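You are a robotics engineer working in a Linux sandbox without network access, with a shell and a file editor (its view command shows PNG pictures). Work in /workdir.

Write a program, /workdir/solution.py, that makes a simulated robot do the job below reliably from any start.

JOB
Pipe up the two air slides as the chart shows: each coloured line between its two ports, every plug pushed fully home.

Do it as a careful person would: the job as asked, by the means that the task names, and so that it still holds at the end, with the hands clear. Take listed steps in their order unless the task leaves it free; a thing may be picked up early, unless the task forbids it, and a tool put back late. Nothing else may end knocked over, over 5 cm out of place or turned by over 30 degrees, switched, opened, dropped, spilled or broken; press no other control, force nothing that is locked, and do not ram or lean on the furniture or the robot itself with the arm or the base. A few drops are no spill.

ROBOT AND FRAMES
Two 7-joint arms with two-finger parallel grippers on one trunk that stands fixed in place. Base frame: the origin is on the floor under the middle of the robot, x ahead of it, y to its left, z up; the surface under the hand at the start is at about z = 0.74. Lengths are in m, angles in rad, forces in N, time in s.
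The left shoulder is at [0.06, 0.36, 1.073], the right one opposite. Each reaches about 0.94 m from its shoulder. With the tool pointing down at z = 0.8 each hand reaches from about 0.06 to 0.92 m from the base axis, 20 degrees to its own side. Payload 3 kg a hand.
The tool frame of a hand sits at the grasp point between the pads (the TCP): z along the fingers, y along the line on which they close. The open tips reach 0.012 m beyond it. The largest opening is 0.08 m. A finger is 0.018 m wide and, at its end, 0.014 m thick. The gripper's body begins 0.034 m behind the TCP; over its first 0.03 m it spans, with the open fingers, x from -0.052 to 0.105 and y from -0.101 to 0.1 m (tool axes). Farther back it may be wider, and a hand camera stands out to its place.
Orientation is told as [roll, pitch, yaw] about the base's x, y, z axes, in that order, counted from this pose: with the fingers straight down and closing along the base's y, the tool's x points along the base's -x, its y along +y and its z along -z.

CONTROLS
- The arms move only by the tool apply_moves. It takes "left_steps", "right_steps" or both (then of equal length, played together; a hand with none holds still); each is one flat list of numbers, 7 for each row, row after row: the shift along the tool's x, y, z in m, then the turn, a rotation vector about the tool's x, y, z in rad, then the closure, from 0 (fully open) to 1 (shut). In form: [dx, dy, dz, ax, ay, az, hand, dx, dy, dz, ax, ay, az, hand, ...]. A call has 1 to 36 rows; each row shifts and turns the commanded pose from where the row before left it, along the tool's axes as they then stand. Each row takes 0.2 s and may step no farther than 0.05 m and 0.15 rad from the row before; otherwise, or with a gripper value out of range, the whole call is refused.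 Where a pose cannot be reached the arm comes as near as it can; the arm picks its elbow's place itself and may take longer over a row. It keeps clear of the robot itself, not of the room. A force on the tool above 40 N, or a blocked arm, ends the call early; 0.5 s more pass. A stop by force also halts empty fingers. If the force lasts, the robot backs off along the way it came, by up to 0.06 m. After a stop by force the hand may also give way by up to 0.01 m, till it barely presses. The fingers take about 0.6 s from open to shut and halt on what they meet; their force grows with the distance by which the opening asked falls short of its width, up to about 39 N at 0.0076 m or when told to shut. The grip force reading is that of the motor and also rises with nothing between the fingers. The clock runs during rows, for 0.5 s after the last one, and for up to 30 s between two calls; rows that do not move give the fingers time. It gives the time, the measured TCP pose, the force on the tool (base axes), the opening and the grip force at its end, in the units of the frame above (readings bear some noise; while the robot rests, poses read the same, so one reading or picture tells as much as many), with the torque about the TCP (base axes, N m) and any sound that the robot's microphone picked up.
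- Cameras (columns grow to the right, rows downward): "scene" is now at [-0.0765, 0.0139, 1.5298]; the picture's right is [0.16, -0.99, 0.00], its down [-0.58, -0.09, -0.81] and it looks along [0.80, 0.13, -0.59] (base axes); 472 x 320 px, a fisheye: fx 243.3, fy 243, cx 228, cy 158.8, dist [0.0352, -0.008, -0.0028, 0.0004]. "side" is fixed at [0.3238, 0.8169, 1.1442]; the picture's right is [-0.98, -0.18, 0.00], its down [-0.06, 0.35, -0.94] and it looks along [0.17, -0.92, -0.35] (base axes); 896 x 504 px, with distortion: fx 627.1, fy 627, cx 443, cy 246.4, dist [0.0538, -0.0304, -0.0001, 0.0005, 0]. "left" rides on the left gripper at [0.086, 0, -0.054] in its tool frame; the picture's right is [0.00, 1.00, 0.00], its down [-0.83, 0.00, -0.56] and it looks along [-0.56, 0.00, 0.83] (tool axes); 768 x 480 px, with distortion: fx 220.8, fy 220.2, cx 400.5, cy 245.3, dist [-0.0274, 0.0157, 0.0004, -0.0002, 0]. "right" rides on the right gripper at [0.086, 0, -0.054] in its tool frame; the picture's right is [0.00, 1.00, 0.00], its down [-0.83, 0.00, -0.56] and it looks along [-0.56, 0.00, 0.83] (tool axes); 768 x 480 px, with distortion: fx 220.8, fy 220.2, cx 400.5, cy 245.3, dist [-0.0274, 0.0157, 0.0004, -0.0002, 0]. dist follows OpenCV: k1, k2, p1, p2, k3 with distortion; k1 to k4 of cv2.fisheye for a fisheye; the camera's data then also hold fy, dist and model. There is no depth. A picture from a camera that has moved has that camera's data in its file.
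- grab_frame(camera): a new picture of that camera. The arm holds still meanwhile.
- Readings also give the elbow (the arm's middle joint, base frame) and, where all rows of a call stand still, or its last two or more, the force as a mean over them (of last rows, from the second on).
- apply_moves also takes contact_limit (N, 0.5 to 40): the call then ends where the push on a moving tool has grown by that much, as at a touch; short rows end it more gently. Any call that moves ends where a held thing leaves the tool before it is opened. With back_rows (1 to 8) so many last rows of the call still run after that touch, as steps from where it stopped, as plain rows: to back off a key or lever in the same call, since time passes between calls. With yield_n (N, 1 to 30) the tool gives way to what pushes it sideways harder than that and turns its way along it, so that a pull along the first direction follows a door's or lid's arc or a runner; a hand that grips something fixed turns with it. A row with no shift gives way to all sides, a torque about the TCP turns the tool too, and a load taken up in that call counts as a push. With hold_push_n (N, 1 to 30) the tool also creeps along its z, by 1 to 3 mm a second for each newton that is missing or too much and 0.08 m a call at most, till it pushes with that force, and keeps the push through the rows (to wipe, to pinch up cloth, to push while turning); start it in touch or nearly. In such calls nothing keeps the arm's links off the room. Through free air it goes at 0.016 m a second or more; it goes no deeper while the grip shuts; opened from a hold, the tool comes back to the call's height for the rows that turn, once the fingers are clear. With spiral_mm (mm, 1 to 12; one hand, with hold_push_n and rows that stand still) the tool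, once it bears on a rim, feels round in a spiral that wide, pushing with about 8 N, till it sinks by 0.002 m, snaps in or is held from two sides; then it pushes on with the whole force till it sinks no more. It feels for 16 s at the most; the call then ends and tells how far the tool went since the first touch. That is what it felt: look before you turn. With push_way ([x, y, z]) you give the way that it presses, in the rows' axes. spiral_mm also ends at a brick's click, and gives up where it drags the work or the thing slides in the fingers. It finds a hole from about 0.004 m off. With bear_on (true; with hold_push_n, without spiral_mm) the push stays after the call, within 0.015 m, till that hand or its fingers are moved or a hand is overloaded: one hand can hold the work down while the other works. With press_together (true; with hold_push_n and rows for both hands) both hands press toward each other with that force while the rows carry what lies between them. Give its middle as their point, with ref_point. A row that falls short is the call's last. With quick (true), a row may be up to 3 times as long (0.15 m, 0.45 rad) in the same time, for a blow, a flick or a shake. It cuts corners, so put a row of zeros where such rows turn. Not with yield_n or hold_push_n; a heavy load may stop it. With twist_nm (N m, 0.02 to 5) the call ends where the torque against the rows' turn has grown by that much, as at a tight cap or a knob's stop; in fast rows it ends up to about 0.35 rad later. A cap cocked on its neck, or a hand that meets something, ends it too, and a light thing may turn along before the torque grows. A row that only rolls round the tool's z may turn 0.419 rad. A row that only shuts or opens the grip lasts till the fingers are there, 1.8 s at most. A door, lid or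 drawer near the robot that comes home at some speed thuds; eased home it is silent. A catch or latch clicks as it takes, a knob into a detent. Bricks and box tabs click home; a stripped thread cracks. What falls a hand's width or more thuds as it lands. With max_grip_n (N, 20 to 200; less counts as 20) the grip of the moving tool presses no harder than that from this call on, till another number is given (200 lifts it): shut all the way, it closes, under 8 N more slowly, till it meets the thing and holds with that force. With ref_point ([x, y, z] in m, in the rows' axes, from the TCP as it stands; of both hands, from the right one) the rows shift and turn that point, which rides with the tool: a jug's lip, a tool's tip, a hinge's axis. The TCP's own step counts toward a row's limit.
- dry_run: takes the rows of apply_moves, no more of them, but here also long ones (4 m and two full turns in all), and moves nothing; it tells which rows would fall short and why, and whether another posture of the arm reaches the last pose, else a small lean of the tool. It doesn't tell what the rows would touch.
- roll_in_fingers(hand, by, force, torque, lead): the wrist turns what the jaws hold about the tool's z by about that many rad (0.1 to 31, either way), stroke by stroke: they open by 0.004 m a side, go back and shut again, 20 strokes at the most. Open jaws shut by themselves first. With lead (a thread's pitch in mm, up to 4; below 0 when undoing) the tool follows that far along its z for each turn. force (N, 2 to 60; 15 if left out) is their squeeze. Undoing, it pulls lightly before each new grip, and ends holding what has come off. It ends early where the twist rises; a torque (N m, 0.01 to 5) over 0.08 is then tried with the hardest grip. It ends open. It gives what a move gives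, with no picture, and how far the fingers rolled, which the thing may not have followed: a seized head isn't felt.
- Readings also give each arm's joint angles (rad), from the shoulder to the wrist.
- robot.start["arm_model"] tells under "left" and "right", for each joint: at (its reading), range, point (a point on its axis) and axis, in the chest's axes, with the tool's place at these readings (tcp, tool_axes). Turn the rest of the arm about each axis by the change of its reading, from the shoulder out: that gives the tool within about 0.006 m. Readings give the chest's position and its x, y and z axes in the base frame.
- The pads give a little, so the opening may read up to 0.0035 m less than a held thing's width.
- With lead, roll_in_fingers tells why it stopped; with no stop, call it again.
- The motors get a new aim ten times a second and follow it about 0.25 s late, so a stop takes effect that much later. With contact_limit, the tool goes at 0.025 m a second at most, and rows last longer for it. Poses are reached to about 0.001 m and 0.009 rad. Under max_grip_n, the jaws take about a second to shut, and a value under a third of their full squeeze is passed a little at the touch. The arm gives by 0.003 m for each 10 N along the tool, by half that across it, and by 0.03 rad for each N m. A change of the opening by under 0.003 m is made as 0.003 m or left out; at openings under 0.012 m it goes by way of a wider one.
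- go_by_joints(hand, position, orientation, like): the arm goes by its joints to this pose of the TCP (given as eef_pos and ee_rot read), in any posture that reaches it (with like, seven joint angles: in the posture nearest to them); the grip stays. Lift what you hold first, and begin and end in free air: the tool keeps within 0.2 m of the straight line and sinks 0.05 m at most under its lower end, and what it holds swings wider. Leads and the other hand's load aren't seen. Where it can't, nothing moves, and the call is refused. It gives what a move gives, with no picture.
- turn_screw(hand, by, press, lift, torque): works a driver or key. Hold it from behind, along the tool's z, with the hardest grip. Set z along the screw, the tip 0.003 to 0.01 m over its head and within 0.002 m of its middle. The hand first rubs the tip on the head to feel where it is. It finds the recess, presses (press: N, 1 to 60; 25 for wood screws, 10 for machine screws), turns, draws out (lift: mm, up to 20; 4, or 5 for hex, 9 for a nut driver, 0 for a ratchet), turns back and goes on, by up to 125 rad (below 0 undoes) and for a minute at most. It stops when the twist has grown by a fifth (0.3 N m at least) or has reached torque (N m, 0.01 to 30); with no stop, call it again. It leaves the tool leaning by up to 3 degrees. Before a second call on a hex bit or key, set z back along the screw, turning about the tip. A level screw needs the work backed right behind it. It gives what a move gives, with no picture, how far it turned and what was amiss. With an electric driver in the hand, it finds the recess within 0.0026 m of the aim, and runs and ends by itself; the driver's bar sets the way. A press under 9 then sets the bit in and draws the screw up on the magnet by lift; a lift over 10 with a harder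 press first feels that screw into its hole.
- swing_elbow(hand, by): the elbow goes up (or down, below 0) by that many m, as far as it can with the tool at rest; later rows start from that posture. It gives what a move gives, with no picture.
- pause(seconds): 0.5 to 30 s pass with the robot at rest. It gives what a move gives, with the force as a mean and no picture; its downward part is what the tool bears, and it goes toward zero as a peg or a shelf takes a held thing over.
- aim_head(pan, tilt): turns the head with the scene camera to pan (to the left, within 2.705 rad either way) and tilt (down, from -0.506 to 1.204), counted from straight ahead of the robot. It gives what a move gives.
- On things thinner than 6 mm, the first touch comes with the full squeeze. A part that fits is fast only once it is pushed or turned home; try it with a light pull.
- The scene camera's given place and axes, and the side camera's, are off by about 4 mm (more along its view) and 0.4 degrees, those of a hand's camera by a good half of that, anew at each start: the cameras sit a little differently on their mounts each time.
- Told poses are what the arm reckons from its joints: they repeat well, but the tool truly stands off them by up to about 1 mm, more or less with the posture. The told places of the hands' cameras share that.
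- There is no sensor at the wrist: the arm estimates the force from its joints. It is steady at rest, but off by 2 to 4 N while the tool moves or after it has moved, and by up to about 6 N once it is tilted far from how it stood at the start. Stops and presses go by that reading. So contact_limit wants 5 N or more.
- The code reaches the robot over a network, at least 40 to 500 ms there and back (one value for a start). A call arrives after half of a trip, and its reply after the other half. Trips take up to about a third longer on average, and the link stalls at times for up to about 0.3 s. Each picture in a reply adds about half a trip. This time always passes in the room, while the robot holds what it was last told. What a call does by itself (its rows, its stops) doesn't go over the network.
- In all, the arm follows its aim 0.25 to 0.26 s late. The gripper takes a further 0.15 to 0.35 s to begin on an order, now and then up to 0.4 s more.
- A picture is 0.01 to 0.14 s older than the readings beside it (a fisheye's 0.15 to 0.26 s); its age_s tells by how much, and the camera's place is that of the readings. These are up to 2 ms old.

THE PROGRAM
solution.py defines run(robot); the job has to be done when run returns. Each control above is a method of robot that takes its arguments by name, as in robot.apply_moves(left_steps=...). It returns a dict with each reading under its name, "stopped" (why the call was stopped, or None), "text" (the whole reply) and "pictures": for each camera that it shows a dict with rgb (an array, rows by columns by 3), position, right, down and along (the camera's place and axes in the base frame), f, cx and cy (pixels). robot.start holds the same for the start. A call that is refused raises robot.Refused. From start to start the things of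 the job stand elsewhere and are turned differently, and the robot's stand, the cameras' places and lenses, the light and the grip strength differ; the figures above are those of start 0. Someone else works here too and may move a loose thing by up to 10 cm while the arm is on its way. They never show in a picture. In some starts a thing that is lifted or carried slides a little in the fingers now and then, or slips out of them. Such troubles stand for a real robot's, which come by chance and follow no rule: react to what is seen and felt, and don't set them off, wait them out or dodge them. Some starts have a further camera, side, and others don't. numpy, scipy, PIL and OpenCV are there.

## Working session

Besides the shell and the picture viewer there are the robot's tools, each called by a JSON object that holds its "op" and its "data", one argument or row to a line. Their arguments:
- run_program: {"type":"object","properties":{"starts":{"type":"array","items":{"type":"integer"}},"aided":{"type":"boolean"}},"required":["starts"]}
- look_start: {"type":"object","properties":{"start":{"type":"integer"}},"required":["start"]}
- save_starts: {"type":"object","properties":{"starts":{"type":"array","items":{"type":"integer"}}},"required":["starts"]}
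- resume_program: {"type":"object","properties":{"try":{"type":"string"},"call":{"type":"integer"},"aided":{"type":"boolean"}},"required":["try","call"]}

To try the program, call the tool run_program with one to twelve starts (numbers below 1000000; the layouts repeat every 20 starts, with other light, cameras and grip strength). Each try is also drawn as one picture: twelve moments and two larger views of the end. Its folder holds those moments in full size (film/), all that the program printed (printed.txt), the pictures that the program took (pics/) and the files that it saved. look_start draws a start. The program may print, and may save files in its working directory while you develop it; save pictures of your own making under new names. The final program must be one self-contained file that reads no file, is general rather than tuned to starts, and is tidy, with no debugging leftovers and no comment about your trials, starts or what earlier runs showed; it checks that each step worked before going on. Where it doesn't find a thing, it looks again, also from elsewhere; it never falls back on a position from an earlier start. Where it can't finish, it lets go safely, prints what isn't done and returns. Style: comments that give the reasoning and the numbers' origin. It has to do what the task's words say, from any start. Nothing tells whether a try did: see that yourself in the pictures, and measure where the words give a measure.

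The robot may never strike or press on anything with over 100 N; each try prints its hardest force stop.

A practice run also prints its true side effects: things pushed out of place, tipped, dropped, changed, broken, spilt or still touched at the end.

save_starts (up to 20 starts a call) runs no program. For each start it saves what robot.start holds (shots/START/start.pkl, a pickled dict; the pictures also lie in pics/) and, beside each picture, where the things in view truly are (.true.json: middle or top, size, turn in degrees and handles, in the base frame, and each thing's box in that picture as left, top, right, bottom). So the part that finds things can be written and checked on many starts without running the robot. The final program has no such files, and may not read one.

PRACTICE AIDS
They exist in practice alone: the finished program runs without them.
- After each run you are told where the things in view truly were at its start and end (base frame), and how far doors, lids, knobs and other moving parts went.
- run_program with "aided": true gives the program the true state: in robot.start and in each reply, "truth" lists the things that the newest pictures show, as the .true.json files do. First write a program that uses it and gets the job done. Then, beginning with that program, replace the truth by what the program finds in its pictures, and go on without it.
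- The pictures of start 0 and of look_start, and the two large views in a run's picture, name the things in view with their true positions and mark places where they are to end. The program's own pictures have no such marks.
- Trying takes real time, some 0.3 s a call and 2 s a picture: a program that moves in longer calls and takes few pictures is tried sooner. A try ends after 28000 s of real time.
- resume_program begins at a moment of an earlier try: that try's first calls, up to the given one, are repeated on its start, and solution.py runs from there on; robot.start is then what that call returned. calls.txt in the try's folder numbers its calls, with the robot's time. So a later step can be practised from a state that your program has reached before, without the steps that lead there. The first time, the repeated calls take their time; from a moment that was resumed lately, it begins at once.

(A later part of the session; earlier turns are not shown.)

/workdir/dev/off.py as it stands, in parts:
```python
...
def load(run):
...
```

```bash
cd /workdir/dev; cat parts/9_run.py
```

```text
# ======================================================================================
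# The job
# ======================================================================================
class Job:
    """What is known of the ten plugs, and the steps that bring them home."""

    def __init__(self, robot):
        self.arms = [Arm(robot, name) for name in SIDES]
        self.arm = None                                   # the one at work; the other is parked
        self.chart = None
        self.loose = {colour: [] for colour in COLOURS}   # plugs as last seen
        self.home = {}                                    # port: its plug
        self.felt = set()                                 # ports whose plugs were just felt to be fast
        self.order = []                                   # of the ports that are still to serve
        self.tried = Counter()                            # by (port, what was tried)
        self.put_off = Counter()                          # port: what it costs to go first
        self.random = np.random.default_rng(0)

    # --- Getting to know the bench -----------------------------------------------------
    def find_ports(self):
        """Find the row roughly, from high over the bench; until then the frame is the base's."""
        for x, y, z in ((0.48, 0.19, 0.26), (0.38, 0.17, 0.24), (0.56, 0.17, 0.26), (0.42, 0.3, 0.3)):
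            rail = find_rail([arm.look_from((x, y * arm.side, z), tool_axes(0.15)) for arm in self.arms])
            if rail:
                for arm in self.arms:
                    arm.rail = np.r_[rail[0], BENCH_Z, rail[1]]
                return
        raise Stuck("the row of ports was not found")

    def use(self, arm):
        """Make an arm the one at work, in a sound posture and with the other out of its way."""
        if arm is not self.arm:
            self.arms[1 - self.arms.index(arm)].park()
            self.arm = arm
        if arm.twisted:
            arm.park()

    def calibrate(self, arm):
        """Measure the ports on an arm's side, also from where it will stand to push plugs in."""
        self.use(arm)
        for step in (0.0, 0.025):
            above = [arm.look_down(-0.13, arm.side * (y + step)) for y in (0.32, 0.22, 0.12, 0.02)]
            close = [arm.look_from((x, arm.side * (y + step), z), tool_axes(lean)) for x, y, z, lean in (
                (-0.11, 0.0, 0.09, 0.2), (-0.045, 0.04, 0.06, LEAN), (-0.045, 0.16, 0.06, LEAN),
                (-0.045, 0.265, 0.06, LEAN))]
            pads = find_pads(above)
            adjust(arm, close, 0.015, pads)
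            agree = adjust(arm, above + close, 0.006, pads)
            note('cal', arm.name, len(pads), agree, arm.rail, arm.mount)
            if agree >= 8:
                self.take_in(Scene(above))
                return
        raise Stuck("the ports could not be measured")

    def study_chart(self):
        for position, lean in (((0.0, 0.0, 0.30), 0.5), ((0.03, 0.0, 0.27), 0.5), ((-0.03, 0.03, 0.27), 0.6),
                               ((0.03, -0.03, 0.32), 0.35), ((-0.06, 0.0, 0.24), 0.6)):
            self.arm.shift((0, 0, max(0, 0.22 - self.arm.pose()[0][2])))
            self.chart = read_chart(self.arm.look_from(position, tool_axes(lean)))
            note('chart', self.chart)
            if self.chart:
                return
        raise Stuck("the chart could not be read")

    def wanted(self, colour):
        return 2 - sum(plug.colour == colour for plug in self.home.values())

    def take_in(self, scene, lenient=False):
        """Bring what is known of the lines up to date where a scene shows them.

        A doubtful plug counts where one was expected; with lenient also for want of a better.
        """
        seated = [plug.along(back) for plug in self.home.values() for back in (0.0, -BODY_HALF)]
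        for colour in filter(self.wanted, COLOURS):
            unseen = list(self.loose[colour])
            seen = [new for new in scene.loose_plugs(colour, self.wanted(colour), seated)
                    if lenient or not new.doubt or any(apart(old, new) < 0.03 for old in unseen)]
            for new in seen:
                old = min(unseen, key=lambda plug: apart(plug, new), default=None)
                if old and apart(old, new) < 0.03:
                    unseen.remove(old)
            unseen.sort(key=lambda plug: (scene.covers(plug.position),
                                          -min((apart(plug, new) for new in seen), default=0)))
            self.loose[colour] = sorted(seen + unseen, key=lambda plug: plug.doubt)[:self.wanted(colour)]
        for plug in self.home.values():
            if scene.covers(plug.position):
                plug.tube = scene.follow_tube(plug)
        note_scene(self, scene)

    def search(self):
        """Look over the whole bench, if need be from several places, for the missing plugs."""
        for x in (-0.13, -0.22, -0.07):
            for arm in sorted(self.arms, key=lambda arm: arm is not self.arm):
                note('search', x, {c: len(v) for c, v in self.loose.items()})
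                self.use(arm)
                views = [arm.look_down(x, arm.side * y) for y in (-0.02, 0.1, 0.22, 0.34, 0.44)]
                self.take_in(Scene(views), lenient=True)
                if sum(not plug.doubt for plug in self.ends().values()) == len(PORTS):
                    return
            if len(self.ends()) == len(PORTS):
                return

    def ends(self):
        """Each port's plug, for the lines of which both are known; loose ones do not cross."""
        ends = {}
        for colour in COLOURS:
            if len(self.loose[colour]) == self.wanted(colour):
                x, y, _ = sum((plug.axes[:, 0] for plug in self.loose[colour]), np.array([0.7, 0, 0]))
                loose = sorted(self.loose[colour], key=lambda plug: plug.position @ (-y, x, 0))
                for port in range(len(PORTS)):
                    if self.chart[port] == colour:
                        ends[port] = self.home.get(port) or loose.pop()
        return ends

    def arm_for(self, plug, port):
        """The arm that has less far to reach; if both do reach, they take turns at failing to."""
        def stretch(arm):
            to_plug = arm.stretch(grip_point(plug), tool_axes(LEAN, plug.yaw))
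            return max(to_plug, arm.stretch(HOME[port], tool_axes(LEAN))) + (to_plug > WRIST_REACH)
        near, far = sorted(self.arms, key=stretch)
        return far if self.tried[port, "reach"] % 2 and stretch(far) < 1 else near

    def inspect(self, plug):
        """Look at a plug from four places, so that the heights of the tubes round it show."""
        x, y = min(plug.position[0], -0.06), plug.position[1]
        places = (x, y + 0.07), (x - 0.07, y), (x, y - 0.07), (x, y)
        scene = Scene([self.arm.look_down(*place) for place in places])
        self.take_in(scene)
        if plug in self.loose[plug.colour]:               # not seen again where it was
            self.loose[plug.colour].remove(plug)
        return scene

    def check_ports(self):
        """Look at every plug that was pushed home; those in doubt count as loose in their ports."""
        for arm in sorted(self.arms, key=lambda arm: arm is not self.arm):
            arm.heard_pop = False
            ports = [port for port in self.home if PORTS[port, 1] * arm.side > 0]
            if ports:
                self.use(arm)
                views = [arm.look_down(-0.06, arm.side * y) for y in (-0.02, 0.09, 0.2, 0.31)]
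            for port in ports:
                near = sorted(views, key=lambda view: abs(view.position[1] - PORTS[port, 1]))[:2]
                plug = fit_plug(near, self.home[port], (0.003, 0.001, 0.001, 0.15, 0.02, 0.02))
                note_fit('check%d' % port, near[0], plug, self.home[port])
                # From above a plug seems about 1 mm deeper than it is.
                proud, seen = plug.position[0] < HOME[port, 0] - 0.0001, plug.quality > 0.55
                if (proud or not seen) and port not in self.felt:
                    note('FAIL check', port)
                    expected = self.home.pop(port)
                    self.loose[plug.colour].append(plug if seen else expected)

    # --- One plug ----------------------------------------------------------------------
    def choose_grip(self, scene, plug, port):
        """The least risky grip within reach, and whether it is on the body."""
        ends = self.ends()
        mate = Plan(ends, self.home).mates[port]
        own_tube = scene.mate_tube(plug, ends[mate]) if mate in self.home else np.zeros((0, 3))
        # The colours show neither stems and ferrules nor a tube over a plug of its own line.
        others = np.vstack([scene.others(plug), own_tube[plug.near(own_tube[:, :2])],
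                            *(other.along(np.linspace(FERRULE_END, STEM_END, 50))
                              for other in ends.values() if other.quality and other is not plug)])
        others = others[np.linalg.norm(others - plug.position, axis=1) < 0.22]
        # By its tube a plug is only drawn out, to be taken later.  What has failed counts against
        # its kind, and some chance keeps the very same grip from being tried again.
        kinds = (("body", 0.0, body_grips(plug, others)), ("body", 0.0, sliding_grips(plug, others)),
                 ("tube", 1.0, tube_grips(plug, scene, others)))
        options = [(grip.risk + extra + 0.4 * (not grip.clean)
                    + winds(grip, plug, own_tube, np.sign(mate - port))
                    + self.tried[port, kind] * self.random.uniform(0.3, 0.6), kind, grip)
                   for kind, extra, grips in kinds for grip in grips]
        options.sort(key=lambda option: option[0])
        out_of_reach = []
        for risk, kind, grip in options:
            way_in = grip.aside * grip.axes[:, 1] + grip.ahead * plug.heading
            if any(np.abs(grip.axes - axes).max() < 0.08 for axes in out_of_reach) or not all(
                    hand_has_room(grip.position + part * way_in, grip.axes, grip.gaps, self.home)
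                    for part in (0.0, 0.5, 1.0)):
                continue
            if self.arm.reaches((grip.position, grip.axes)):
                note('PORT', port, self.arm.name, plug.colour, plug.position, round(plug.yaw, 2), 'q', round(plug.quality, 2), kind, round(risk, 2), np.array(grip.gaps), 'shut' * grip.shut, round(grip.aside, 3), 'ahead', grip.ahead, 'clean' if grip.clean else 'DIRTY', 'yaw', round(np.arctan2(-grip.axes[0, 1], grip.axes[1, 1]), 2), len(out_of_reach))
                return kind, grip._replace(risk=risk)
            out_of_reach.append(grip.axes)
        self.tried[port, "reach"] += 1
        raise Failure("no grip is within reach")

    def hover(self, grip, goal):
        """Come in over the landing place until the open finger tips just clear a plug."""
        arm, axes = self.arm, grip.axes
        over = goal - 0.021 * axes[:, 2]
        entry = over + grip.aside * axes[:, 1]
        if not (arm.move((entry - 0.075 * axes[:, 2], axes), opening=0.0 if grip.shut else sum(grip.gaps))
                and arm.move((entry - 0.02 * axes[:, 2], axes), step=0.02)
                and arm.move((entry, axes), (over, axes), step=0.005, contact_limit=10)):
            raise Failure("something is in the way over the plug")
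        if grip.shut:
            arm.stay(2, opening=sum(grip.gaps))

    def last_look(self, plug):
        """Make sure that the plug is still under the fingers; gives how far its stem dips."""
        view = self.arm.look()
        there = fit_plug([view], plug, (0.001, 0.0015, 0.001, 0.05, 0.03, 0.05))
        note_fit('hover', view, there, plug)
        if there.quality < 0.35 or abs(plug.beside(there.position[:2])[1]) > 0.004:
            raise Failure("the plug has been moved")
        dip = -np.arcsin(there.axes[2, 0])
        return dip if abs(dip) > 0.04 else 0.0            # less is the fit's own error

    def land(self, goal, axes, slide):
        """Bring the open fingers down to the bench, and slide them along it if need be."""
        arm = self.arm
        # The bench is hard, so the last millimetres go in short rows.
        if not (arm.move((goal - 0.005 * axes[:, 2], axes), step=0.004, contact_limit=7)
                and arm.move((goal, axes), step=0.001, contact_limit=7)):
            note('touch', arm.pose()[0] - goal)
            arm.shift(-0.0015 * axes[:, 2])
        if arm.pose()[0][2] > goal[2] + 0.006:
            raise Failure("the fingers met something on their way down")
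        if slide.any() and not arm.shift(slide, step=0.004, contact_limit=7):
            note('slide stopped', arm.pose()[0] - goal - slide, arm.force)
            arm.shift((0, 0, 0.002))                      # to ride over a tube that has wedged
            arm.move((goal + slide + (0, 0, 0.002), axes), step=0.004, contact_limit=7)

    def flatten(self, raised):
        """Press a plug that points upward down on the bench, in a grip so light that it swivels."""
        arm = self.arm
        arm.stay(2, opening=arm.opening - 0.0005)
        note('light', arm.opening, arm.reply[arm.name + '_grip_force'], arm.pose()[0], arm.force)
        arm.shift(-raised - (0, 0, 0.003), step=0.001, contact_limit=12)
        note('flat', arm.opening, arm.reply[arm.name + '_grip_force'], arm.pose()[0], arm.force, arm.reply['stopped'])
        arm.shift((0, 0, 0.002))
        arm.stay(2, opening=0.0)

    def take(self, plug, kind, grip):
        """Get the fingers round a plug or its tube and shut them; gives its pose in the tool frame."""
        arm, axes = self.arm, grip.axes
        off_centre = axes[:, 1] * (grip.gaps[0] - grip.gaps[1]) / 2
        goal = grip.position + off_centre + grip.ahead * plug.heading
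        self.hover(grip, goal)
        dip = self.last_look(plug) if kind == "body" and plug.quality else 0.0
        # A plug that its tube props up rests on an edge.  The hand dips with it if it has room to,
        # but rather too little: at the port it can raise a stem by leaning back, and hardly lower it.
        raised = np.array([0, 0, BODY_HALF * abs(np.sin(dip)) * (plug.position[2] == AXIS_HEIGHT)])
        tilt = np.clip(dip - np.clip(dip, 0, 0.12), -0.08, 0.3)
        tilt *= hand_has_room(goal + raised, axes @ turn("y", tilt), grip.gaps, self.home)
        note('dip', round(dip, 2), round(tilt, 2))
        self.land(goal + raised, axes @ turn("y", tilt), -grip.ahead * plug.heading)
        if np.linalg.norm(off_centre) > 0.0012:
            arm.shift(-off_centre, contact_limit=10)
        if not arm.stay(2, opening=0.0):                  # the tips caught on the bench
            arm.shift(-0.001 * axes[:, 2])
            arm.stay(4)
        note('grip', arm.opening, arm.reply[arm.name + '_grip_force'], arm.pose()[0] - grip.position, arm.force)
        if arm.opening < 0.001:                           # even a tube reads 2 mm
            raise Failure("the fingers shut on nothing")
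        if dip < -0.12 and raised.any() and self.holds_plug():
            self.flatten(raised)
            dip, raised = 0.0, 0.0
        # The fingers have centred the plug and turned it their way.
        position, axes = arm.pose()
        return Plug(plug.colour, (plug.position + raised - position) @ axes * (1, 0, 1),
                    tool_axes(LEAN + dip - tilt).T)

    def holds_plug(self):
        # The body is 16 mm across the flats and 18.5 across the corners; the pads give by 1 mm.
        return 0.013 < self.arm.opening < 0.0188

    def in_tool(self, plug):
        position, axes = self.arm.pose()
        return Plug(plug.colour, (plug.position - position) @ axes, axes.T @ plug.axes, plug.quality)

    def in_rail(self, held):
        position, axes = self.arm.pose()
        return Plug(held.colour, position + axes @ held.position, axes @ held.axes)

    def push(self):
        """Push the held plug home and try it with a light pull: whether it snapped, and held."""
        arm = self.arm
        # The stiffest push fits take 24 N; the spiral finds the bore if the stem meets its rim.
        arm.stay(5, hold_push_n=26, spiral_mm=3, push_way=arm.pose()[1][0].tolist())
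        arm.aim = arm.told_pose()
        note('push', arm.heard('snap'), arm.pose()[0], arm.force, arm.opening, arm.reply['time'])
        snapped, depth = arm.heard("snap"), arm.pose()[0][0]
        arm.shift((-0.002, 0, 0))                         # the arm's give makes this about 5 N
        fast = not arm.heard("pop") and arm.pose()[0][0] > depth - 0.0015
        note('tug', fast, arm.pose()[0][0] - depth, arm.force)
        arm.shift((0.002, 0, 0))
        return snapped, fast

    def seat(self, port):
        """Push the held plug in; whether it has snapped home and holds."""
        arm = self.arm
        snapped, fast = self.push()
        # Fingers that are 5 mm too far forward on the plug meet the collar; they then take it anew.
        ahead = arm.pose()[0][0] - (HOME[port, 0] - GRIP_BEHIND)
        if fast and 0.0035 < ahead < 0.0075:
            note('regrip', ahead)
            arm.stay(2, opening=arm.opening + 0.006)
            arm.shift((-ahead, 0, 0))
            arm.stay(2, opening=0.0)
            snapped_now, fast = self.push()
            snapped |= snapped_now
        return snapped and fast

    def insert(self, reckoned, port):
        """Carry the held plug to its port and push it home; False if it will not go in."""
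        arm, held = self.arm, reckoned

        def short_of_home(gap, lift=0.0):
            # The hand levels a plug that has tipped in the fingers, as far as it has room to.
            lean = np.clip(LEAN - np.arcsin((tool_axes(LEAN) @ held.axes)[2, 0]), LEAN - 0.02, LEAN + 0.2)
            axes = tool_axes(lean)
            return HOME[port] + (STEM_END - gap, 0, lift) - axes @ held.along(STEM_END), axes

        # 24 mm over the ports the plug passes over the tubes of those that are home.  It keeps
        # its distance, so that it can be picked up again should it slip out on the way.
        stations = (0.06, 0.024), (0.03, 0.018), (0.022, 0.0)
        if not arm.move(short_of_home(*stations[0]), step=0.03, contact_limit=self.snag_limit(port)):
            return False
        # Unless the plug has slid by more than the camera errs, the pose that the bench gave it is
        # more exact than the seen one.  Should it not go in, each of the two is tried regardless.
        for tolerance in (1.0, 0.0, np.inf):
            views = []
            for station in stations:
                if not (arm.settle(short_of_home(*station), step=0.02) and self.holds_plug()):
                    return False
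                views.append(arm.look())
            expected = self.in_rail(reckoned)
            seen = fit_held(views, expected)
            note_fit('held', views[-1], seen, expected)
            slide = np.linalg.norm((seen.along(STEM_END) - expected.along(STEM_END)) / (0.01, 0.004, 0.004))
            swing = abs(seen.axes[2, 0] - expected.axes[2, 0]) / 0.11
            held = self.in_tool(seen) if max(slide, swing) > tolerance else reckoned
            note('slid' if held is not reckoned else 'kept', round(slide, 2), round(swing, 2))
            if abs((short_of_home(0)[1] @ held.axes)[2, 0]) > 0.13:
                return False                              # tipped so far, the stem jams in the bore
            if arm.move(short_of_home(0.018), contact_limit=10) and self.seat(port):
                return True
            arm.shift((-0.02, 0, 0), step=0.005)
        return False

    def press_home(self, plug, port):
        """Take a plug that stands out of its port where it is, and push it back."""
        self.loose[plug.colour].remove(plug)
        self.use(self.arm_for(plug, port))
        self.arm.look_down(-0.1, PORTS[port, 1])
        self.take(plug, "body", Grip(0.0, grip_point(plug), tool_axes(LEAN), (0.014, 0.014)))
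        if not (self.holds_plug() and self.push()[1]):
            raise Failure("the plug does not hold")
        self.felt.add(port)
        self.home[port] = Plug(plug.colour, HOME[port], np.eye(3))

    def lay_down(self, plug, port, grip, farthest, height=0.08):
        """Take what is held to a place, near where it was taken, where the plug lies free."""
        arm, plan = self.arm, Plan(self.ends(), self.home)
        spot = plan.free_spot(self.order, port, grip.position[:2], farthest)
        low = over_bench(grip.axes) + 0.003
        axes = next((axes for axes in (turn("z", spot.swing * part) @ grip.axes for part in (1.0, 0.5))
                     if hand_has_room(np.r_[spot.place, low], axes, grip.gaps, self.home)
                     and arm.reaches(((*spot.place, low), axes))), grip.axes)
        position, held_axes = arm.pose()
        arm.move(((*position[:2], height), held_axes), ((*spot.place, height), axes), step=0.02,
                 contact_limit=self.snag_limit(port))
        note('laid', arm.pose()[0], bool(arm.reply['stopped']), arm.force)
        if arm.reply["stopped"]:
            arm.give_way()
        position, axes = arm.pose()
        arm.move(((*position[:2], low), axes), step=0.005, contact_limit=7)
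        self.loose[plug.colour] = [spot.plug] + [spot.mate] * (plan.mates[port] not in self.home)

    def snag_limit(self, port):
        """A free line drags with under 3 N and the reading wanders by 6; more is dared each time."""
        return min(7 + 5 * (self.tried[port, "body"] + self.tried[port, "tube"]), 30)

    def lift(self, plug, port, grip):
        """Raise the plug over the other lines; False if it is caught."""
        arm, tip, limit = self.arm, plug.along(STEM_END), self.snag_limit(port)
        clear = HOME[0, 0] + FERRULE_END - 0.005
        # A stem that lies under a tube or a seated plug, or sticks in a port, is drawn out first.
        if grip.ahead < 0:
            arm.shift(grip.ahead * plug.heading + (0, 0, 0.001), step=0.01, contact_limit=limit)
        elif tip[0] > clear and (tip[2] > PORT_HEIGHT - COLLAR_OUTER
                                 or any(abs(PORTS[other, 1] - tip[1]) < 0.025 for other in self.home)):
            arm.shift((clear - tip[0], 0, 0.001), step=0.01, contact_limit=limit)
        return arm.shift(-0.065 * grip.axes[:, 2], step=0.015, contact_limit=limit)

    def serve(self, plug, port, kind, grip):
        """Take a plug, and seat it if it is its turn and the hold is good; else lay it down better."""
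        arm, mate = self.arm, Plan(self.ends(), self.home).mates[port]
        self.tried[port, kind] += 1
        self.felt.clear()
        held = self.take(plug, kind, grip)
        if not grip.clean:            # with another line in the fingers it goes low and not far
            self.lay_down(plug, port, grip, 0.05, grip.position[2] + 0.008)
            return
        if kind == "tube":            # the finger tips just pass over the loops of finished lines
            self.lay_down(plug, port, grip, 0.16, 0.065)
            self.tried[port, "body"] = 0
            return
        free = self.lift(plug, port, grip)
        # If this arm reaches only the plug, it lays it out for the other one.
        too_far = arm.stretch(HOME[port], tool_axes(LEAN)) > WRIST_REACH
        if free and (too_far or port != self.order[0]):
            self.lay_down(plug, port, grip, 0.4 if too_far else 0.16)
            self.tried[port, "body"] = self.tried[port, "reach"] = 0
        elif free and self.holds_plug() and self.insert(held, port):
            self.home[port], other = drape(Plug(plug.colour, HOME[port], np.eye(3)), self.ends()[mate],
                                           mate in self.home)
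            self.loose[plug.colour] = [other] * (mate not in self.home)
            if mate in self.home:
                self.home[mate] = other
        elif arm.opening > 0.002:
            note('FAIL relay', free, arm.opening, arm.force, arm.pose()[0], arm.reply['stopped'])
            self.tried[port, "reach"] += arm.flipped
            self.lay_down(plug, port, grip, 0.05, 0.08 if free else grip.position[2] + 0.008)
            raise Failure("the plug could not be brought home")
        else:
            raise Failure("the plug slipped out of the fingers")

    # --- All of them -------------------------------------------------------------------
    def next_port(self, favourite=None):
        """Plan the order anew; gives the port whose plug is to be seated or moved aside now."""
        plan = Plan(self.ends(), self.home)
        self.order = plan.order(lambda port: (
            self.put_off[port] + 0.15 * sum(self.tried[port, kind] for kind in ("body", "tube", "reach"))
            + 0.03 * (self.arm_for(plan.ends[port], port) is not self.arm) - 0.2 * (port == favourite)))
        return next((port for port in plan.to_move_aside(self.order) if self.tried[port, "aside"] < 2),
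                    self.order[0])

    def step(self, plan):
        """Deal with the plug that is next; whether the hand may have caught a tube on the way."""
        for port in plan.waiting:
            if np.linalg.norm(plan.ends[port].position - HOME[port]) < STEM_END - BODY_HALF:
                self.press_home(plan.ends[port], port)
                return True
        port = self.next_port()
        self.use(self.arm_for(plan.ends[port], port))
        scene = self.inspect(plan.ends[port])
        plug = self.ends().get(port)
        if plug is None or not plug.quality or apart(plug, plan.ends[port]) > 0.05:
            note('moved', port)
            return False                                  # it lies elsewhere
        if self.next_port(favourite=self.order[0]) != port:
            note('replan', port)
            return False                                  # its neighbours do
        self.tried[port, "aside"] += port != self.order[0]
        kind, grip = self.choose_grip(scene, plug, port)
        if grip.risk > 0.6 and port not in self.put_off and len(self.order) > 1:
            self.put_off[port] = min(grip.risk, 1.0) / 2
            return False                                  # perhaps another had better go first
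        self.put_off.clear()
        self.serve(plug, port, kind, grip)
        return port not in self.home or grip.risk > 0.15

    def pipe_up(self):
        """Go on until every plug is home and has been seen or felt to be so at the end."""
        searches = 0
        for _ in range(8 * len(PORTS)):                   # a free plug takes one step, a buried one several
            if any(arm.heard_pop for arm in self.arms) or len(self.home) == len(PORTS):
                self.check_ports()
            if len(self.ends()) < len(PORTS) and searches < 8:
                searches += 1
                self.search()
            plan = Plan(self.ends(), self.home)
            if not plan.waiting:
                return
            try:
                tangled = self.step(plan)
            except (Failure, ValueError) as failure:      # the latter from a fit with nothing to go on
                note('FAIL', failure)
                print(f"Trying again: {failure}.")
                tangled = True
            if self.arm.closure:
                self.arm.let_go()
                if tangled:
                    self.arm.shake_off()


def run(robot):
    job = Job(robot)
    try:
        job.find_ports()
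        for arm in job.arms:
            job.calibrate(arm)
        job.study_chart()
        job.pipe_up()
    except (Stuck, robot.Refused) as reason:
        print("Stopped:", reason)
    if job.arm:
        with contextlib.suppress(Stuck, robot.Refused):
            job.arm.let_go()
            job.arm.park()
    missing = [name for port, name in enumerate(PORT_NAMES) if port not in job.home]
    print("Not piped: " + ", ".join(missing) if missing else "All ten plugs are home.")
```

```bash
cd /workdir; ls; ls shots | head -3; python3 -c "
import pickle
s=pickle.load(open('shots/0/start.pkl','rb'))
import pprint; pprint.pprint(s['arm_model']['right'], width=200)"; ls tries 2>/dev/null | tail -40; df -h /workdir | tail -1
```

```text
dev
pics
runs
shots
solution.py
start0
0
1
10
{'at': [0.1295, -0.01152, 0.08378, 2.04064, 0.00052, 1.11387, 0.21293],
 'axis': [[0.0, 0.0, 1.0], [-0.1292, 0.9916, 0.0], [-0.0114, -0.0015, 0.9999], [-0.2117, 0.9773, -0.001], [0.8765, 0.1894, -0.4425], [-0.2115, 0.9774, -0.0005], [-0.0013, -0.0008, -1.0]],
 'point': [[0.06, -0.36, 0.0], [0.06, -0.36, 0.0], [0.0564, -0.3605, 0.316], [0.137, -0.343, 0.3169], [0.5093, -0.2625, 0.221], [0.5093, -0.2625, 0.221], [0.5952, -0.244, 0.1139]],
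 'range': [[-2.86234, 2.86234], [-1.72788, 1.72788], [-2.86234, 2.86234], [0.10472, 3.03687], [-2.86234, 2.86234], [-0.57596, 3.12414], [-3.64774, 2.07694]],
 'slides': [False, False, False, False, False, False, False],
 'tcp': [0.595, -0.244, 0.0139],
 'tool_axes': [[-1.0, -0.0002, 0.0013], [-0.0002, 1.0, -0.0008], [-0.0013, -0.0008, -1.0]]}
/dev/vda        252G  8.8G   73G  11% /
```

```bash
cd /workdir/dev; cat parts/2_view.py parts/4_rail.py parts/5_chart.py
```

```text
# ======================================================================================
# Pictures
# ======================================================================================
class View:
    """One picture of a hand camera, placed by its arm's current calibration."""

    def __init__(self, arm, picture):
        self.arm = arm
        self.rgb = np.asarray(picture["rgb"])
        self.told_position = np.array(picture["position"], float)
        told = np.array([picture["right"], picture["down"], picture["along"]], float).T
        self.told_axes = Rotation.from_matrix(told).as_matrix()
        self.lens = np.array([[picture["f"], 0, picture["cx"]],
                              [0, picture.get("fy", picture["f"]), picture["cy"]], [0, 0, 1.0]])
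        self.dist = np.array(picture.get("dist", np.zeros(5)), float)
        tool = self.told_axes @ CAMERA_AXES.T
        self.told_tool = self.told_position - tool @ CAMERA_POSITION, tool
        self.bias = arm.told_pose()[0] - self.told_tool[0]
        self.opening = arm.opening
        self.place()

    def place(self):
        shift, twist = self.arm.mount[:3], self.arm.mount[3:]
        self.position, self.axes = self.arm.to_rail(
            self.told_position + self.arm.bias + self.told_axes @ shift,
            self.told_axes @ Rotation.from_rotvec(twist).as_matrix())
        self.tool = self.arm.to_rail(self.told_tool[0] + self.arm.bias, self.told_tool[1])

    def project(self, points):
        local = (np.asarray(points) - self.position) @ self.axes
        k1, k2, p1, p2, k3 = self.dist
        depth = np.maximum(local[..., 2], 1e-3)
        x, y = local[..., 0] / depth, local[..., 1] / depth
        r2 = np.minimum(x * x + y * y, 9.0)       # far outside the picture the lens model fails
        gain = 1 + r2 * (k1 + r2 * (k2 + r2 * k3))
        u = x * gain + 2 * p1 * x * y + p2 * (r2 + 2 * x * x)
        v = y * gain + p1 * (r2 + 2 * y * y) + 2 * p2 * x * y
        return np.stack([self.lens[0, 0] * u + self.lens[0, 2],
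                         self.lens[1, 1] * v + self.lens[1, 2]], -1)

    def rays(self, pixels):
        flat = cv2.undistortPointsIter(np.asarray(pixels, float).reshape(-1, 1, 2), self.lens,
                                       self.dist, None, None, (cv2.TERM_CRITERIA_COUNT, 30, 0))
        return np.c_[flat.reshape(-1, 2), np.ones(len(flat))] @ self.axes.T

    def at_height(self, pixels, height):
        """Where the pixels' rays come down to a height (very far off if they never do)."""
        rays = self.rays(pixels)
        return self.position + rays * (height - self.position[2]) / np.minimum(rays[:, 2:], -1e-3)

    @cached_property
    def unhidden(self):
        """1 where the picture shows the room, 0 where it shows the gripper itself."""
        position, axes = self.tool
        half = self.opening / 2
        parts = [list(itertools.product((-0.025, 0.025), (-0.12, 0.12), (-0.031, -0.08)))]
        for side in (-1, 1):                      # a finger thickens from 14 mm to 26 mm
            parts.append([(x, side * (half + y), z) for x in (-0.011, 0.011)
                          for y, z in ((-0.002, 0.014), (0.016, 0.014), (0.0, -0.04), (0.03, -0.04))])
        mask = np.ones(self.rgb.shape[:2], np.float32)
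        for corners in parts:
            pixels = self.project(position + np.array(corners) @ axes.T)
            cv2.fillConvexPoly(mask, cv2.convexHull(pixels.astype(np.int32)), 0.0)
        return mask

    @cached_property
    def balanced(self):
        """The picture with the bench under the camera taken as white."""
        rows, columns = np.mgrid[4:self.rgb.shape[0]:8, 4:self.rgb.shape[1]:8].reshape(2, -1)
        rays = self.rays(np.c_[columns, rows])
        steepness = -rays[:, 2] / np.linalg.norm(rays, axis=1)
        bench = steepness >= np.quantile(steepness, 0.75)
        white = np.median(self.rgb[rows[bench], columns[bench]], axis=0)
        return cv2.GaussianBlur((self.rgb / np.maximum(white, 1)).astype(np.float32), (0, 0), 0.6)

    @cached_property
    def tones(self):
        """The balanced picture with its shadows opened up, for finding edges."""
        return [np.sqrt(self.balanced)]

    @cached_property
    def maps(self):
        """For each colour, how much each pixel looks like it (0 to 1)."""
        hue, saturation, value = cv2.split(cv2.cvtColor(self.balanced, cv2.COLOR_RGB2HSV))
        vivid = ramp(saturation, 0.15, 0.5) * ramp(saturation * value, 0.04, 0.1)
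        maps = {}
        for colour, middle in HUES.items():
            off = np.abs((hue - middle + 180) % 360 - 180)
            maps[colour] = vivid * ramp(off, 26.0, 16.0)
        around = cv2.morphologyEx(value, cv2.MORPH_CLOSE, np.ones((61, 61), np.uint8))
        maps["black"] = ramp(value / (around + 1e-3), 0.75, 0.4) * (1 - vivid)
        return {name: (image * self.unhidden).astype(np.float32) for name, image in maps.items()}


# ======================================================================================
# The ports
# ======================================================================================
def find_rail(views):
    """Origin and yaw of the row of blue collars in the views' frame, or None."""
    spots = []
    for view in views:
        blue = cv2.morphologyEx((view.maps["blue"] > 0.4).astype(np.uint8), cv2.MORPH_CLOSE,
                                np.ones((3, 3), np.uint8))
        _, _, boxes, middles = cv2.connectedComponentsWithStats(blue)
        compact = (boxes[:, 4] >= 8) & (boxes[:, 2] < 50) & (boxes[:, 3] < 30)
        if compact.any():
            spots.extend(view.at_height(middles[compact], PORT_HEIGHT)[:, :2])
    if len(spots) < 7:
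        return None
    spots = np.array(spots)
    tree = cKDTree(spots)
    best_score, best = 0.0, None
    for spot, port_y, yaw in itertools.product(spots, PORTS[:, 1], np.arange(-0.6, 0.6, 0.015)):
        along = np.array([-np.sin(yaw), np.cos(yaw)])
        origin = spot - port_y * along
        misses = tree.query(origin + PORTS[:, 1:2] * along)[0]
        score = ramp(misses, 0.02, 0.005).sum()
        if score > best_score:
            best_score, best = score, (origin, yaw)
    # The row slid by one valve port still explains four or five collars, but no more.
    return best if best_score > 6.0 else None


def find_collar(view, port, reach):
    """The pixel of a free port's mouth, looked for within reach of where it should be."""
    cell = 0.0004
    half = int((COLLAR_OUTER + 0.002) / cell)
    radius = np.hypot(*np.mgrid[-half:half + 1, -half:half + 1]) * cell
    ring = ramp(radius, COLLAR_INNER - cell, COLLAR_INNER + cell) * ramp(
        radius, COLLAR_OUTER + cell, COLLAR_OUTER - cell)
    span = half + int(reach / cell)
    up, left = np.mgrid[-span:span + 1, -span:span + 1] * cell
    pixels = view.project(PORTS[port] + np.stack([0 * up, left, up], -1))
    patch = sample(np.maximum(view.balanced[..., 2] - view.balanced[..., 0], 0), pixels)
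    match = cv2.matchTemplate(patch, ring.astype(np.float32), cv2.TM_CCOEFF_NORMED)
    row, column = np.unravel_index(np.argmax(match), match.shape)
    window = np.s_[row:row + 2 * half + 1, column:column + 2 * half + 1]
    if match[row, column] < 0.55 or sample(view.unhidden, pixels[window]).min() < 0.5:
        return None
    # The ring's outline includes its side wall; only the bore's rim lies in the mouth's plane.
    middle = np.array([left[row + half, column + half], up[row + half, column + half]])
    level = np.median(patch[window][ring > 0.9])
    bore = ramp(patch, 0.85 * level, 0.15 * level - 1e-6)
    for _ in range(5):
        weight = bore * ramp(np.hypot(left - middle[0], up - middle[1]), 0.0068, 0.006) + 1e-9
        middle = np.array([(weight * left).sum(), (weight * up).sum()]) / weight.sum()
    if weight.sum() * cell ** 2 < 0.3 * np.pi * COLLAR_INNER ** 2:
        return None
    return view.project(PORTS[port] + (0.0, *middle))


def find_pads(views):
    """The open pads' middles as (point in the tool frame, pixel), from like views."""
    # The pads stay put in the pictures while dark things behind them do not.
    value = np.sort([view.balanced.max(axis=2) for view in views], axis=0)[-2]
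    view, pads = views[0], []
    for side in (-1, 1):
        point = np.array([0.0, side * (view.opening / 2 + PAD_MIDDLE[0]), PAD_MIDDLE[1]])
        column, row = view.project(view.tool[0] + view.tool[1] @ point).astype(int)
        window = value[row - 45:row + 45, column - 45:column + 45]
        dark, light = np.median(window[38:52, 38:52]), np.quantile(window, 0.65)
        blob = cv2.morphologyEx((window < dark + 0.35 * (light - dark)).astype(np.uint8),
                                cv2.MORPH_OPEN, cv2.getStructuringElement(cv2.MORPH_ELLIPSE, (11, 11)))
        _, labels, boxes, middles = cv2.connectedComponentsWithStats(blob)
        label = labels[45, 45]
        width, height = boxes[label, 2:4] / view.lens[0, 0]
        if abs(width - 0.197) < 0.03 and abs(height - 0.248) < 0.03:     # a pad's size as angles
            pads.append((point, middles[label] + (column - 45, row - 45)))
    return pads


def adjust(arm, views, reach, pads=()):
    """Fit the rail's pose and the camera's mount; gives the number of collars that agree.

    The pads tie the camera to the tool, the collars tie it to the rail.
    """
    arm.bias = np.median([view.bias for view in views], axis=0)
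    seen = []
    for view in views:
        view.place()
        near = [port for port in range(len(PORTS))
                if abs(PORTS[port, 1] - view.position[1]) < 1.3 * abs(view.position[0])]
        found = [(port, find_collar(view, port, reach)) for port in near]
        found = [(PORTS[port], pixel) for port, pixel in found if pixel is not None]
        if found:
            seen.append((view, *map(np.array, zip(*found))))
    if not seen:
        return 0
    first_guess = np.r_[arm.rail[:2], BENCH_Z, arm.rail[3], np.zeros(6)]
    # The mount's spread is the one stated for the hand cameras.
    spread = np.array([0.05, 0.05, 0.005, 0.1, 0.002, 0.002, 0.004, 0.004, 0.004, 0.004])

    def misfit(guess):
        arm.rail, arm.mount = guess[:4].copy(), guess[4:].copy()
        for view in views:
            view.place()
        errors = [(view.project(points) - pixels).ravel() / 0.5 for view, points, pixels in seen]
        position, axes = views[0].tool
        errors += [(views[0].project(position + axes @ point) - pixel) / 0.3 for point, pixel in pads]
        return np.concatenate([*errors, (guess - first_guess) / spread])

    fit = least_squares(misfit, np.r_[arm.rail, arm.mount], x_scale=0.001, loss="soft_l1", f_scale=2.0)
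    errors = misfit(fit.x)[:-len(spread) - 2 * len(pads)].reshape(-1, 2)
    return int((np.linalg.norm(errors, axis=1) < 4).sum())


# ======================================================================================
# The chart
# ======================================================================================
def read_chart(view):
    """The colour that the chart gives to each port from left to right, or None.

    The chart draws the ports as an evenly spaced row of dots in the order in which they
    stand, and each line as a U that hangs from two dots.
    """
    # Redraw the picture as a pinhole camera would see it, upright and aimed behind the rail.
    ahead = np.array([0.24, 0.0, 0.12]) - view.position
    ahead /= np.linalg.norm(ahead)
    right = np.cross(ahead, (0, 0, 1.0))
    right /= np.linalg.norm(right)
    rows, columns = np.mgrid[-200:200, -400:400] / 440.0
    rays = ahead + columns[..., None] * right + rows[..., None] * np.cross(ahead, right)
    over_blocks = view.position[2] - view.position[0] * rays[..., 2] / rays[..., 0] > 0.09
    pixels = view.project(view.position + rays)
    maps = {colour: sample(view.maps[colour], pixels) * over_blocks for colour in COLOURS}

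    dots, legs = [], []
    for colour in HUES:
        _, labels, boxes, _ = cv2.connectedComponentsWithStats((maps[colour] > 0.4).astype(np.uint8))
        for label in 1 + np.argsort(-boxes[1:, 4])[:5]:
            left, top, width, height, area = boxes[label]
            shape = labels[top:top + height, left:left + width] == label
            if area < 150 or shape[:height // 2, width // 2].any():
                continue                          # not a U that is open at the top
            for start, stop in ((0, width // 2), (width // 2, width)):
                points = np.argwhere(shape[:, start:stop])[:, ::-1] + (left + start, top)
                depth = points[:, 1] - points[:, 1].min()
                if depth.max() >= 36:
                    dots.append(points[depth < 16].mean(axis=0))
                    legs.append(points[(depth > 26) & (depth < 36)].mean(axis=0) - dots[-1])
            break
    if len(dots) != 2 * len(HUES):
        return None
    order = np.argsort([dot[0] for dot in dots])
    dots, legs = np.array(dots)[order], np.array(legs)[order]

    # Black is also the colour of the print, so its two places are found as the gaps that
    # make the row even (up to perspective) and that have a dark leg hanging from them.
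    readings = []
    for taken in itertools.combinations(range(len(PORTS)), len(dots)):
        slots = np.array(taken, float)
        a, b, c = np.linalg.lstsq(np.c_[slots, np.ones_like(slots), -slots * dots[:, 0]],
                                  dots[:, 0], rcond=None)[0]
        every = np.arange(len(PORTS))
        across = (a * every + b) / (c * every + 1)
        if np.abs(across[list(taken)] - dots[:, 0]).max() > 0.12 * np.median(np.diff(across)):
            continue
        row = np.c_[across, np.polyval(np.polyfit(*dots.T, 1), across)]
        slope, level = np.polyfit(dots[:, 0], legs, 1)
        down = across[:, None] * slope + level
        probes = row[:, None] + np.linspace(0, 1, 6)[:, None] * down[:, None]
        votes = np.array([sample(cv2.dilate(maps[colour], np.ones((3, 5))), probes).min(axis=1)
                          for colour in COLOURS])
        colours = [COLOURS[index] for index in votes.argmax(axis=0)]
        if votes.max(axis=0).min() > 0.4 and all(colours.count(colour) == 2 for colour in COLOURS):
            readings.append(colours)
    return readings[0] if len(readings) == 1 else None
```

```bash
cd /workdir/dev; cat hook.py; cat brief.py; cat ed.py; ls ../runs | tail -30
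```

```text
# ---- development logging ----
import pickle as _pk, time as _tm
_run = run
class _Log:
    def __init__(s, r):
        s._r = r; s.start = r.start; s.Refused = r.Refused
        s.log = [('start', {}, s._strip(r.start))]
    def _strip(s, rep):
        d = dict(rep); d['pictures'] = {c: {k: v for k, v in p.items() if k != 'rgb'} for c, p in rep.get('pictures', {}).items()}
        return d
    def __getattr__(s, n):
        f = getattr(s._r, n)
        def g(**kw):
            rep = f(**kw); s.log.append((n, kw, s._strip(rep))); return rep
        return g
_L = None; _N = []; _E = []
def note(*a):
    _N.append(f'[{len(_L.log)-1 if _L else 0}] ' + ' '.join(str(x) for x in a).replace('np.float64', ''))
    if _L is None: print(_N[-1])
def _p(p): return dict(colour=p.colour, position=p.position.copy(), axes=p.axes.copy(), quality=p.quality, tube=p.tube.copy())
def _a(a): return dict(name=a.name, rail=a.rail.copy(), mount=a.mount.copy(), bias=a.bias.copy())
def note_scene(job, scene):
    if _L: _E.append(dict(kind='scene', call=len(_L.log) - 1, n=len(scene.views), arm=_a(scene.views[0].arm), loose=[_p(p) for v in job.loose.values() for p in v], home={k: _p(p) for k, p in job.home.items()}))
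def note_fit(kind, view, plug, guess):
    if _L is None: return
    _E.append(dict(kind=kind, call=len(_L.log) - 1, arm=_a(view.arm), plug=_p(plug), guess=_p(guess)))
    t = _L.log[-1][2].get('truth'); err = ''
    if t:
        t = t['things'] if isinstance(t, dict) else t
        c = view.arm.to_base(plug.along(0.002), np.eye(3))[0]; t = [x for x in t if x['name'] == plug.colour + ' plug']
        if t: err = 'true_err %s' % (min((c - x['centre'] for x in t), key=np.linalg.norm) * 1000).round(1)
    note(' ', kind, 'q %.2f' % plug.quality, 'd', ((plug.position - guess.position) @ guess.axes * 1000).round(1), Rotation.from_matrix(guess.axes.T @ plug.axes).as_euler('xyz').round(2), 'tip', ((plug.along(STEM_END) - guess.along(STEM_END)) * 1000).round(1), err)
def run(robot):
    global _L
    _L = _Log(robot); np.set_printoptions(suppress=True, precision=4, linewidth=200); _N.clear(); _E.clear()
    try: _run(_L)
    finally:
        _pk.dump(_L.log, open('log.pkl', 'wb')); _pk.dump(_E, open('events.pkl', 'wb')); open('notes.txt', 'w').write('\n'.join(_N) + '\n')
        print('cpu', round(_tm.process_time()), 'fails', sum('FAIL' in n for n in _N))
"""one line per run: port+kind+risk"""
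import sys,glob,re,pickle
for d in sorted(glob.glob(f'/workdir/runs/{sys.argv[1]}*')):
    out=[]; log=pickle.load(open(d+'/log.pkl','rb'))
    for i,(n,kw,rep) in enumerate(log):
        s=rep.get('stopped')
        if s and 'hold_push_n' not in kw and 'contact_limit' not in kw: out.append((i,f' STOP@{i}'))
        if 'heard' in rep.get('text','') and 'pop' in rep['text']: out.append((i,f' POP@{i}'))
    for l in open(d+'/notes.txt'):
        if not re.match(r'\[\d+\]',l): continue
        c=int(l[1:l.index(']')]); w=l.split()[1:]
        if w[0]=='PORT':
            m=re.search(r'(body|tube) ([\d.]+)',l); out.append((c,f" {w[1]}"+('t' if m[1]=='tube' else '')+('D' if 'DIRTY' in l else '')+(f':{float(m[2]):.1f}@{c}' if float(m[2])>0.25 else '')))
        elif w[0]=='push': out.append((c,'+' if w[1]=='True' else '-'))
        elif w[0]=='dip' and float(w[1]): out.append((c,f'(dip{w[1]})'))
        elif w[0]=='laid': out.append((c,'>' if 'False' in l else '>!'))
        elif w[0] in('FAIL','moved','search','slid','give','replan','regrip','flat'): out.append((c,f' {w[0]}@{c}'+('('+' '.join(w[-2:])[:14]+')' if w[0]=='FAIL' else '')))
    print(d.split('/')[-1],'%ds'%[r for _,_,r in log if 'time' in r][-1]['time'],''.join(s for _,s in sorted(out,key=lambda x:x[0])))
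class F:
    def __init__(s,p): s.p='/workdir/dev/parts/'+p+'.py'; s.s=open(s.p).read()
    def rep(s,a,b):
        assert s.s.count(a)==1,(s.s.count(a),a); s.s=s.s.replace(a,b)
    def between(s,a,b,new):
        i=s.s.index(a); j=s.s.index(b,i); s.s=s.s[:i]+new+s.s[j:]
    def __enter__(s): return s
    def __exit__(s,t,*a):
        if t is None: open(s.p,'w').write(s.s)
012_start86
012_start97
013_start106
013_start113
013_start117
013_start55
013_start56
013_start58
013_start81
013_start83
013_start90
013_start91
013_start93
013_start94
014_start114
014_start126
014_start133
014_start60
014_start62
014_start64
014_start65
014_start67
014_start68
014_start72
014_start79
014_start89
015_start133
016_start89
017_start89
018_start114
```

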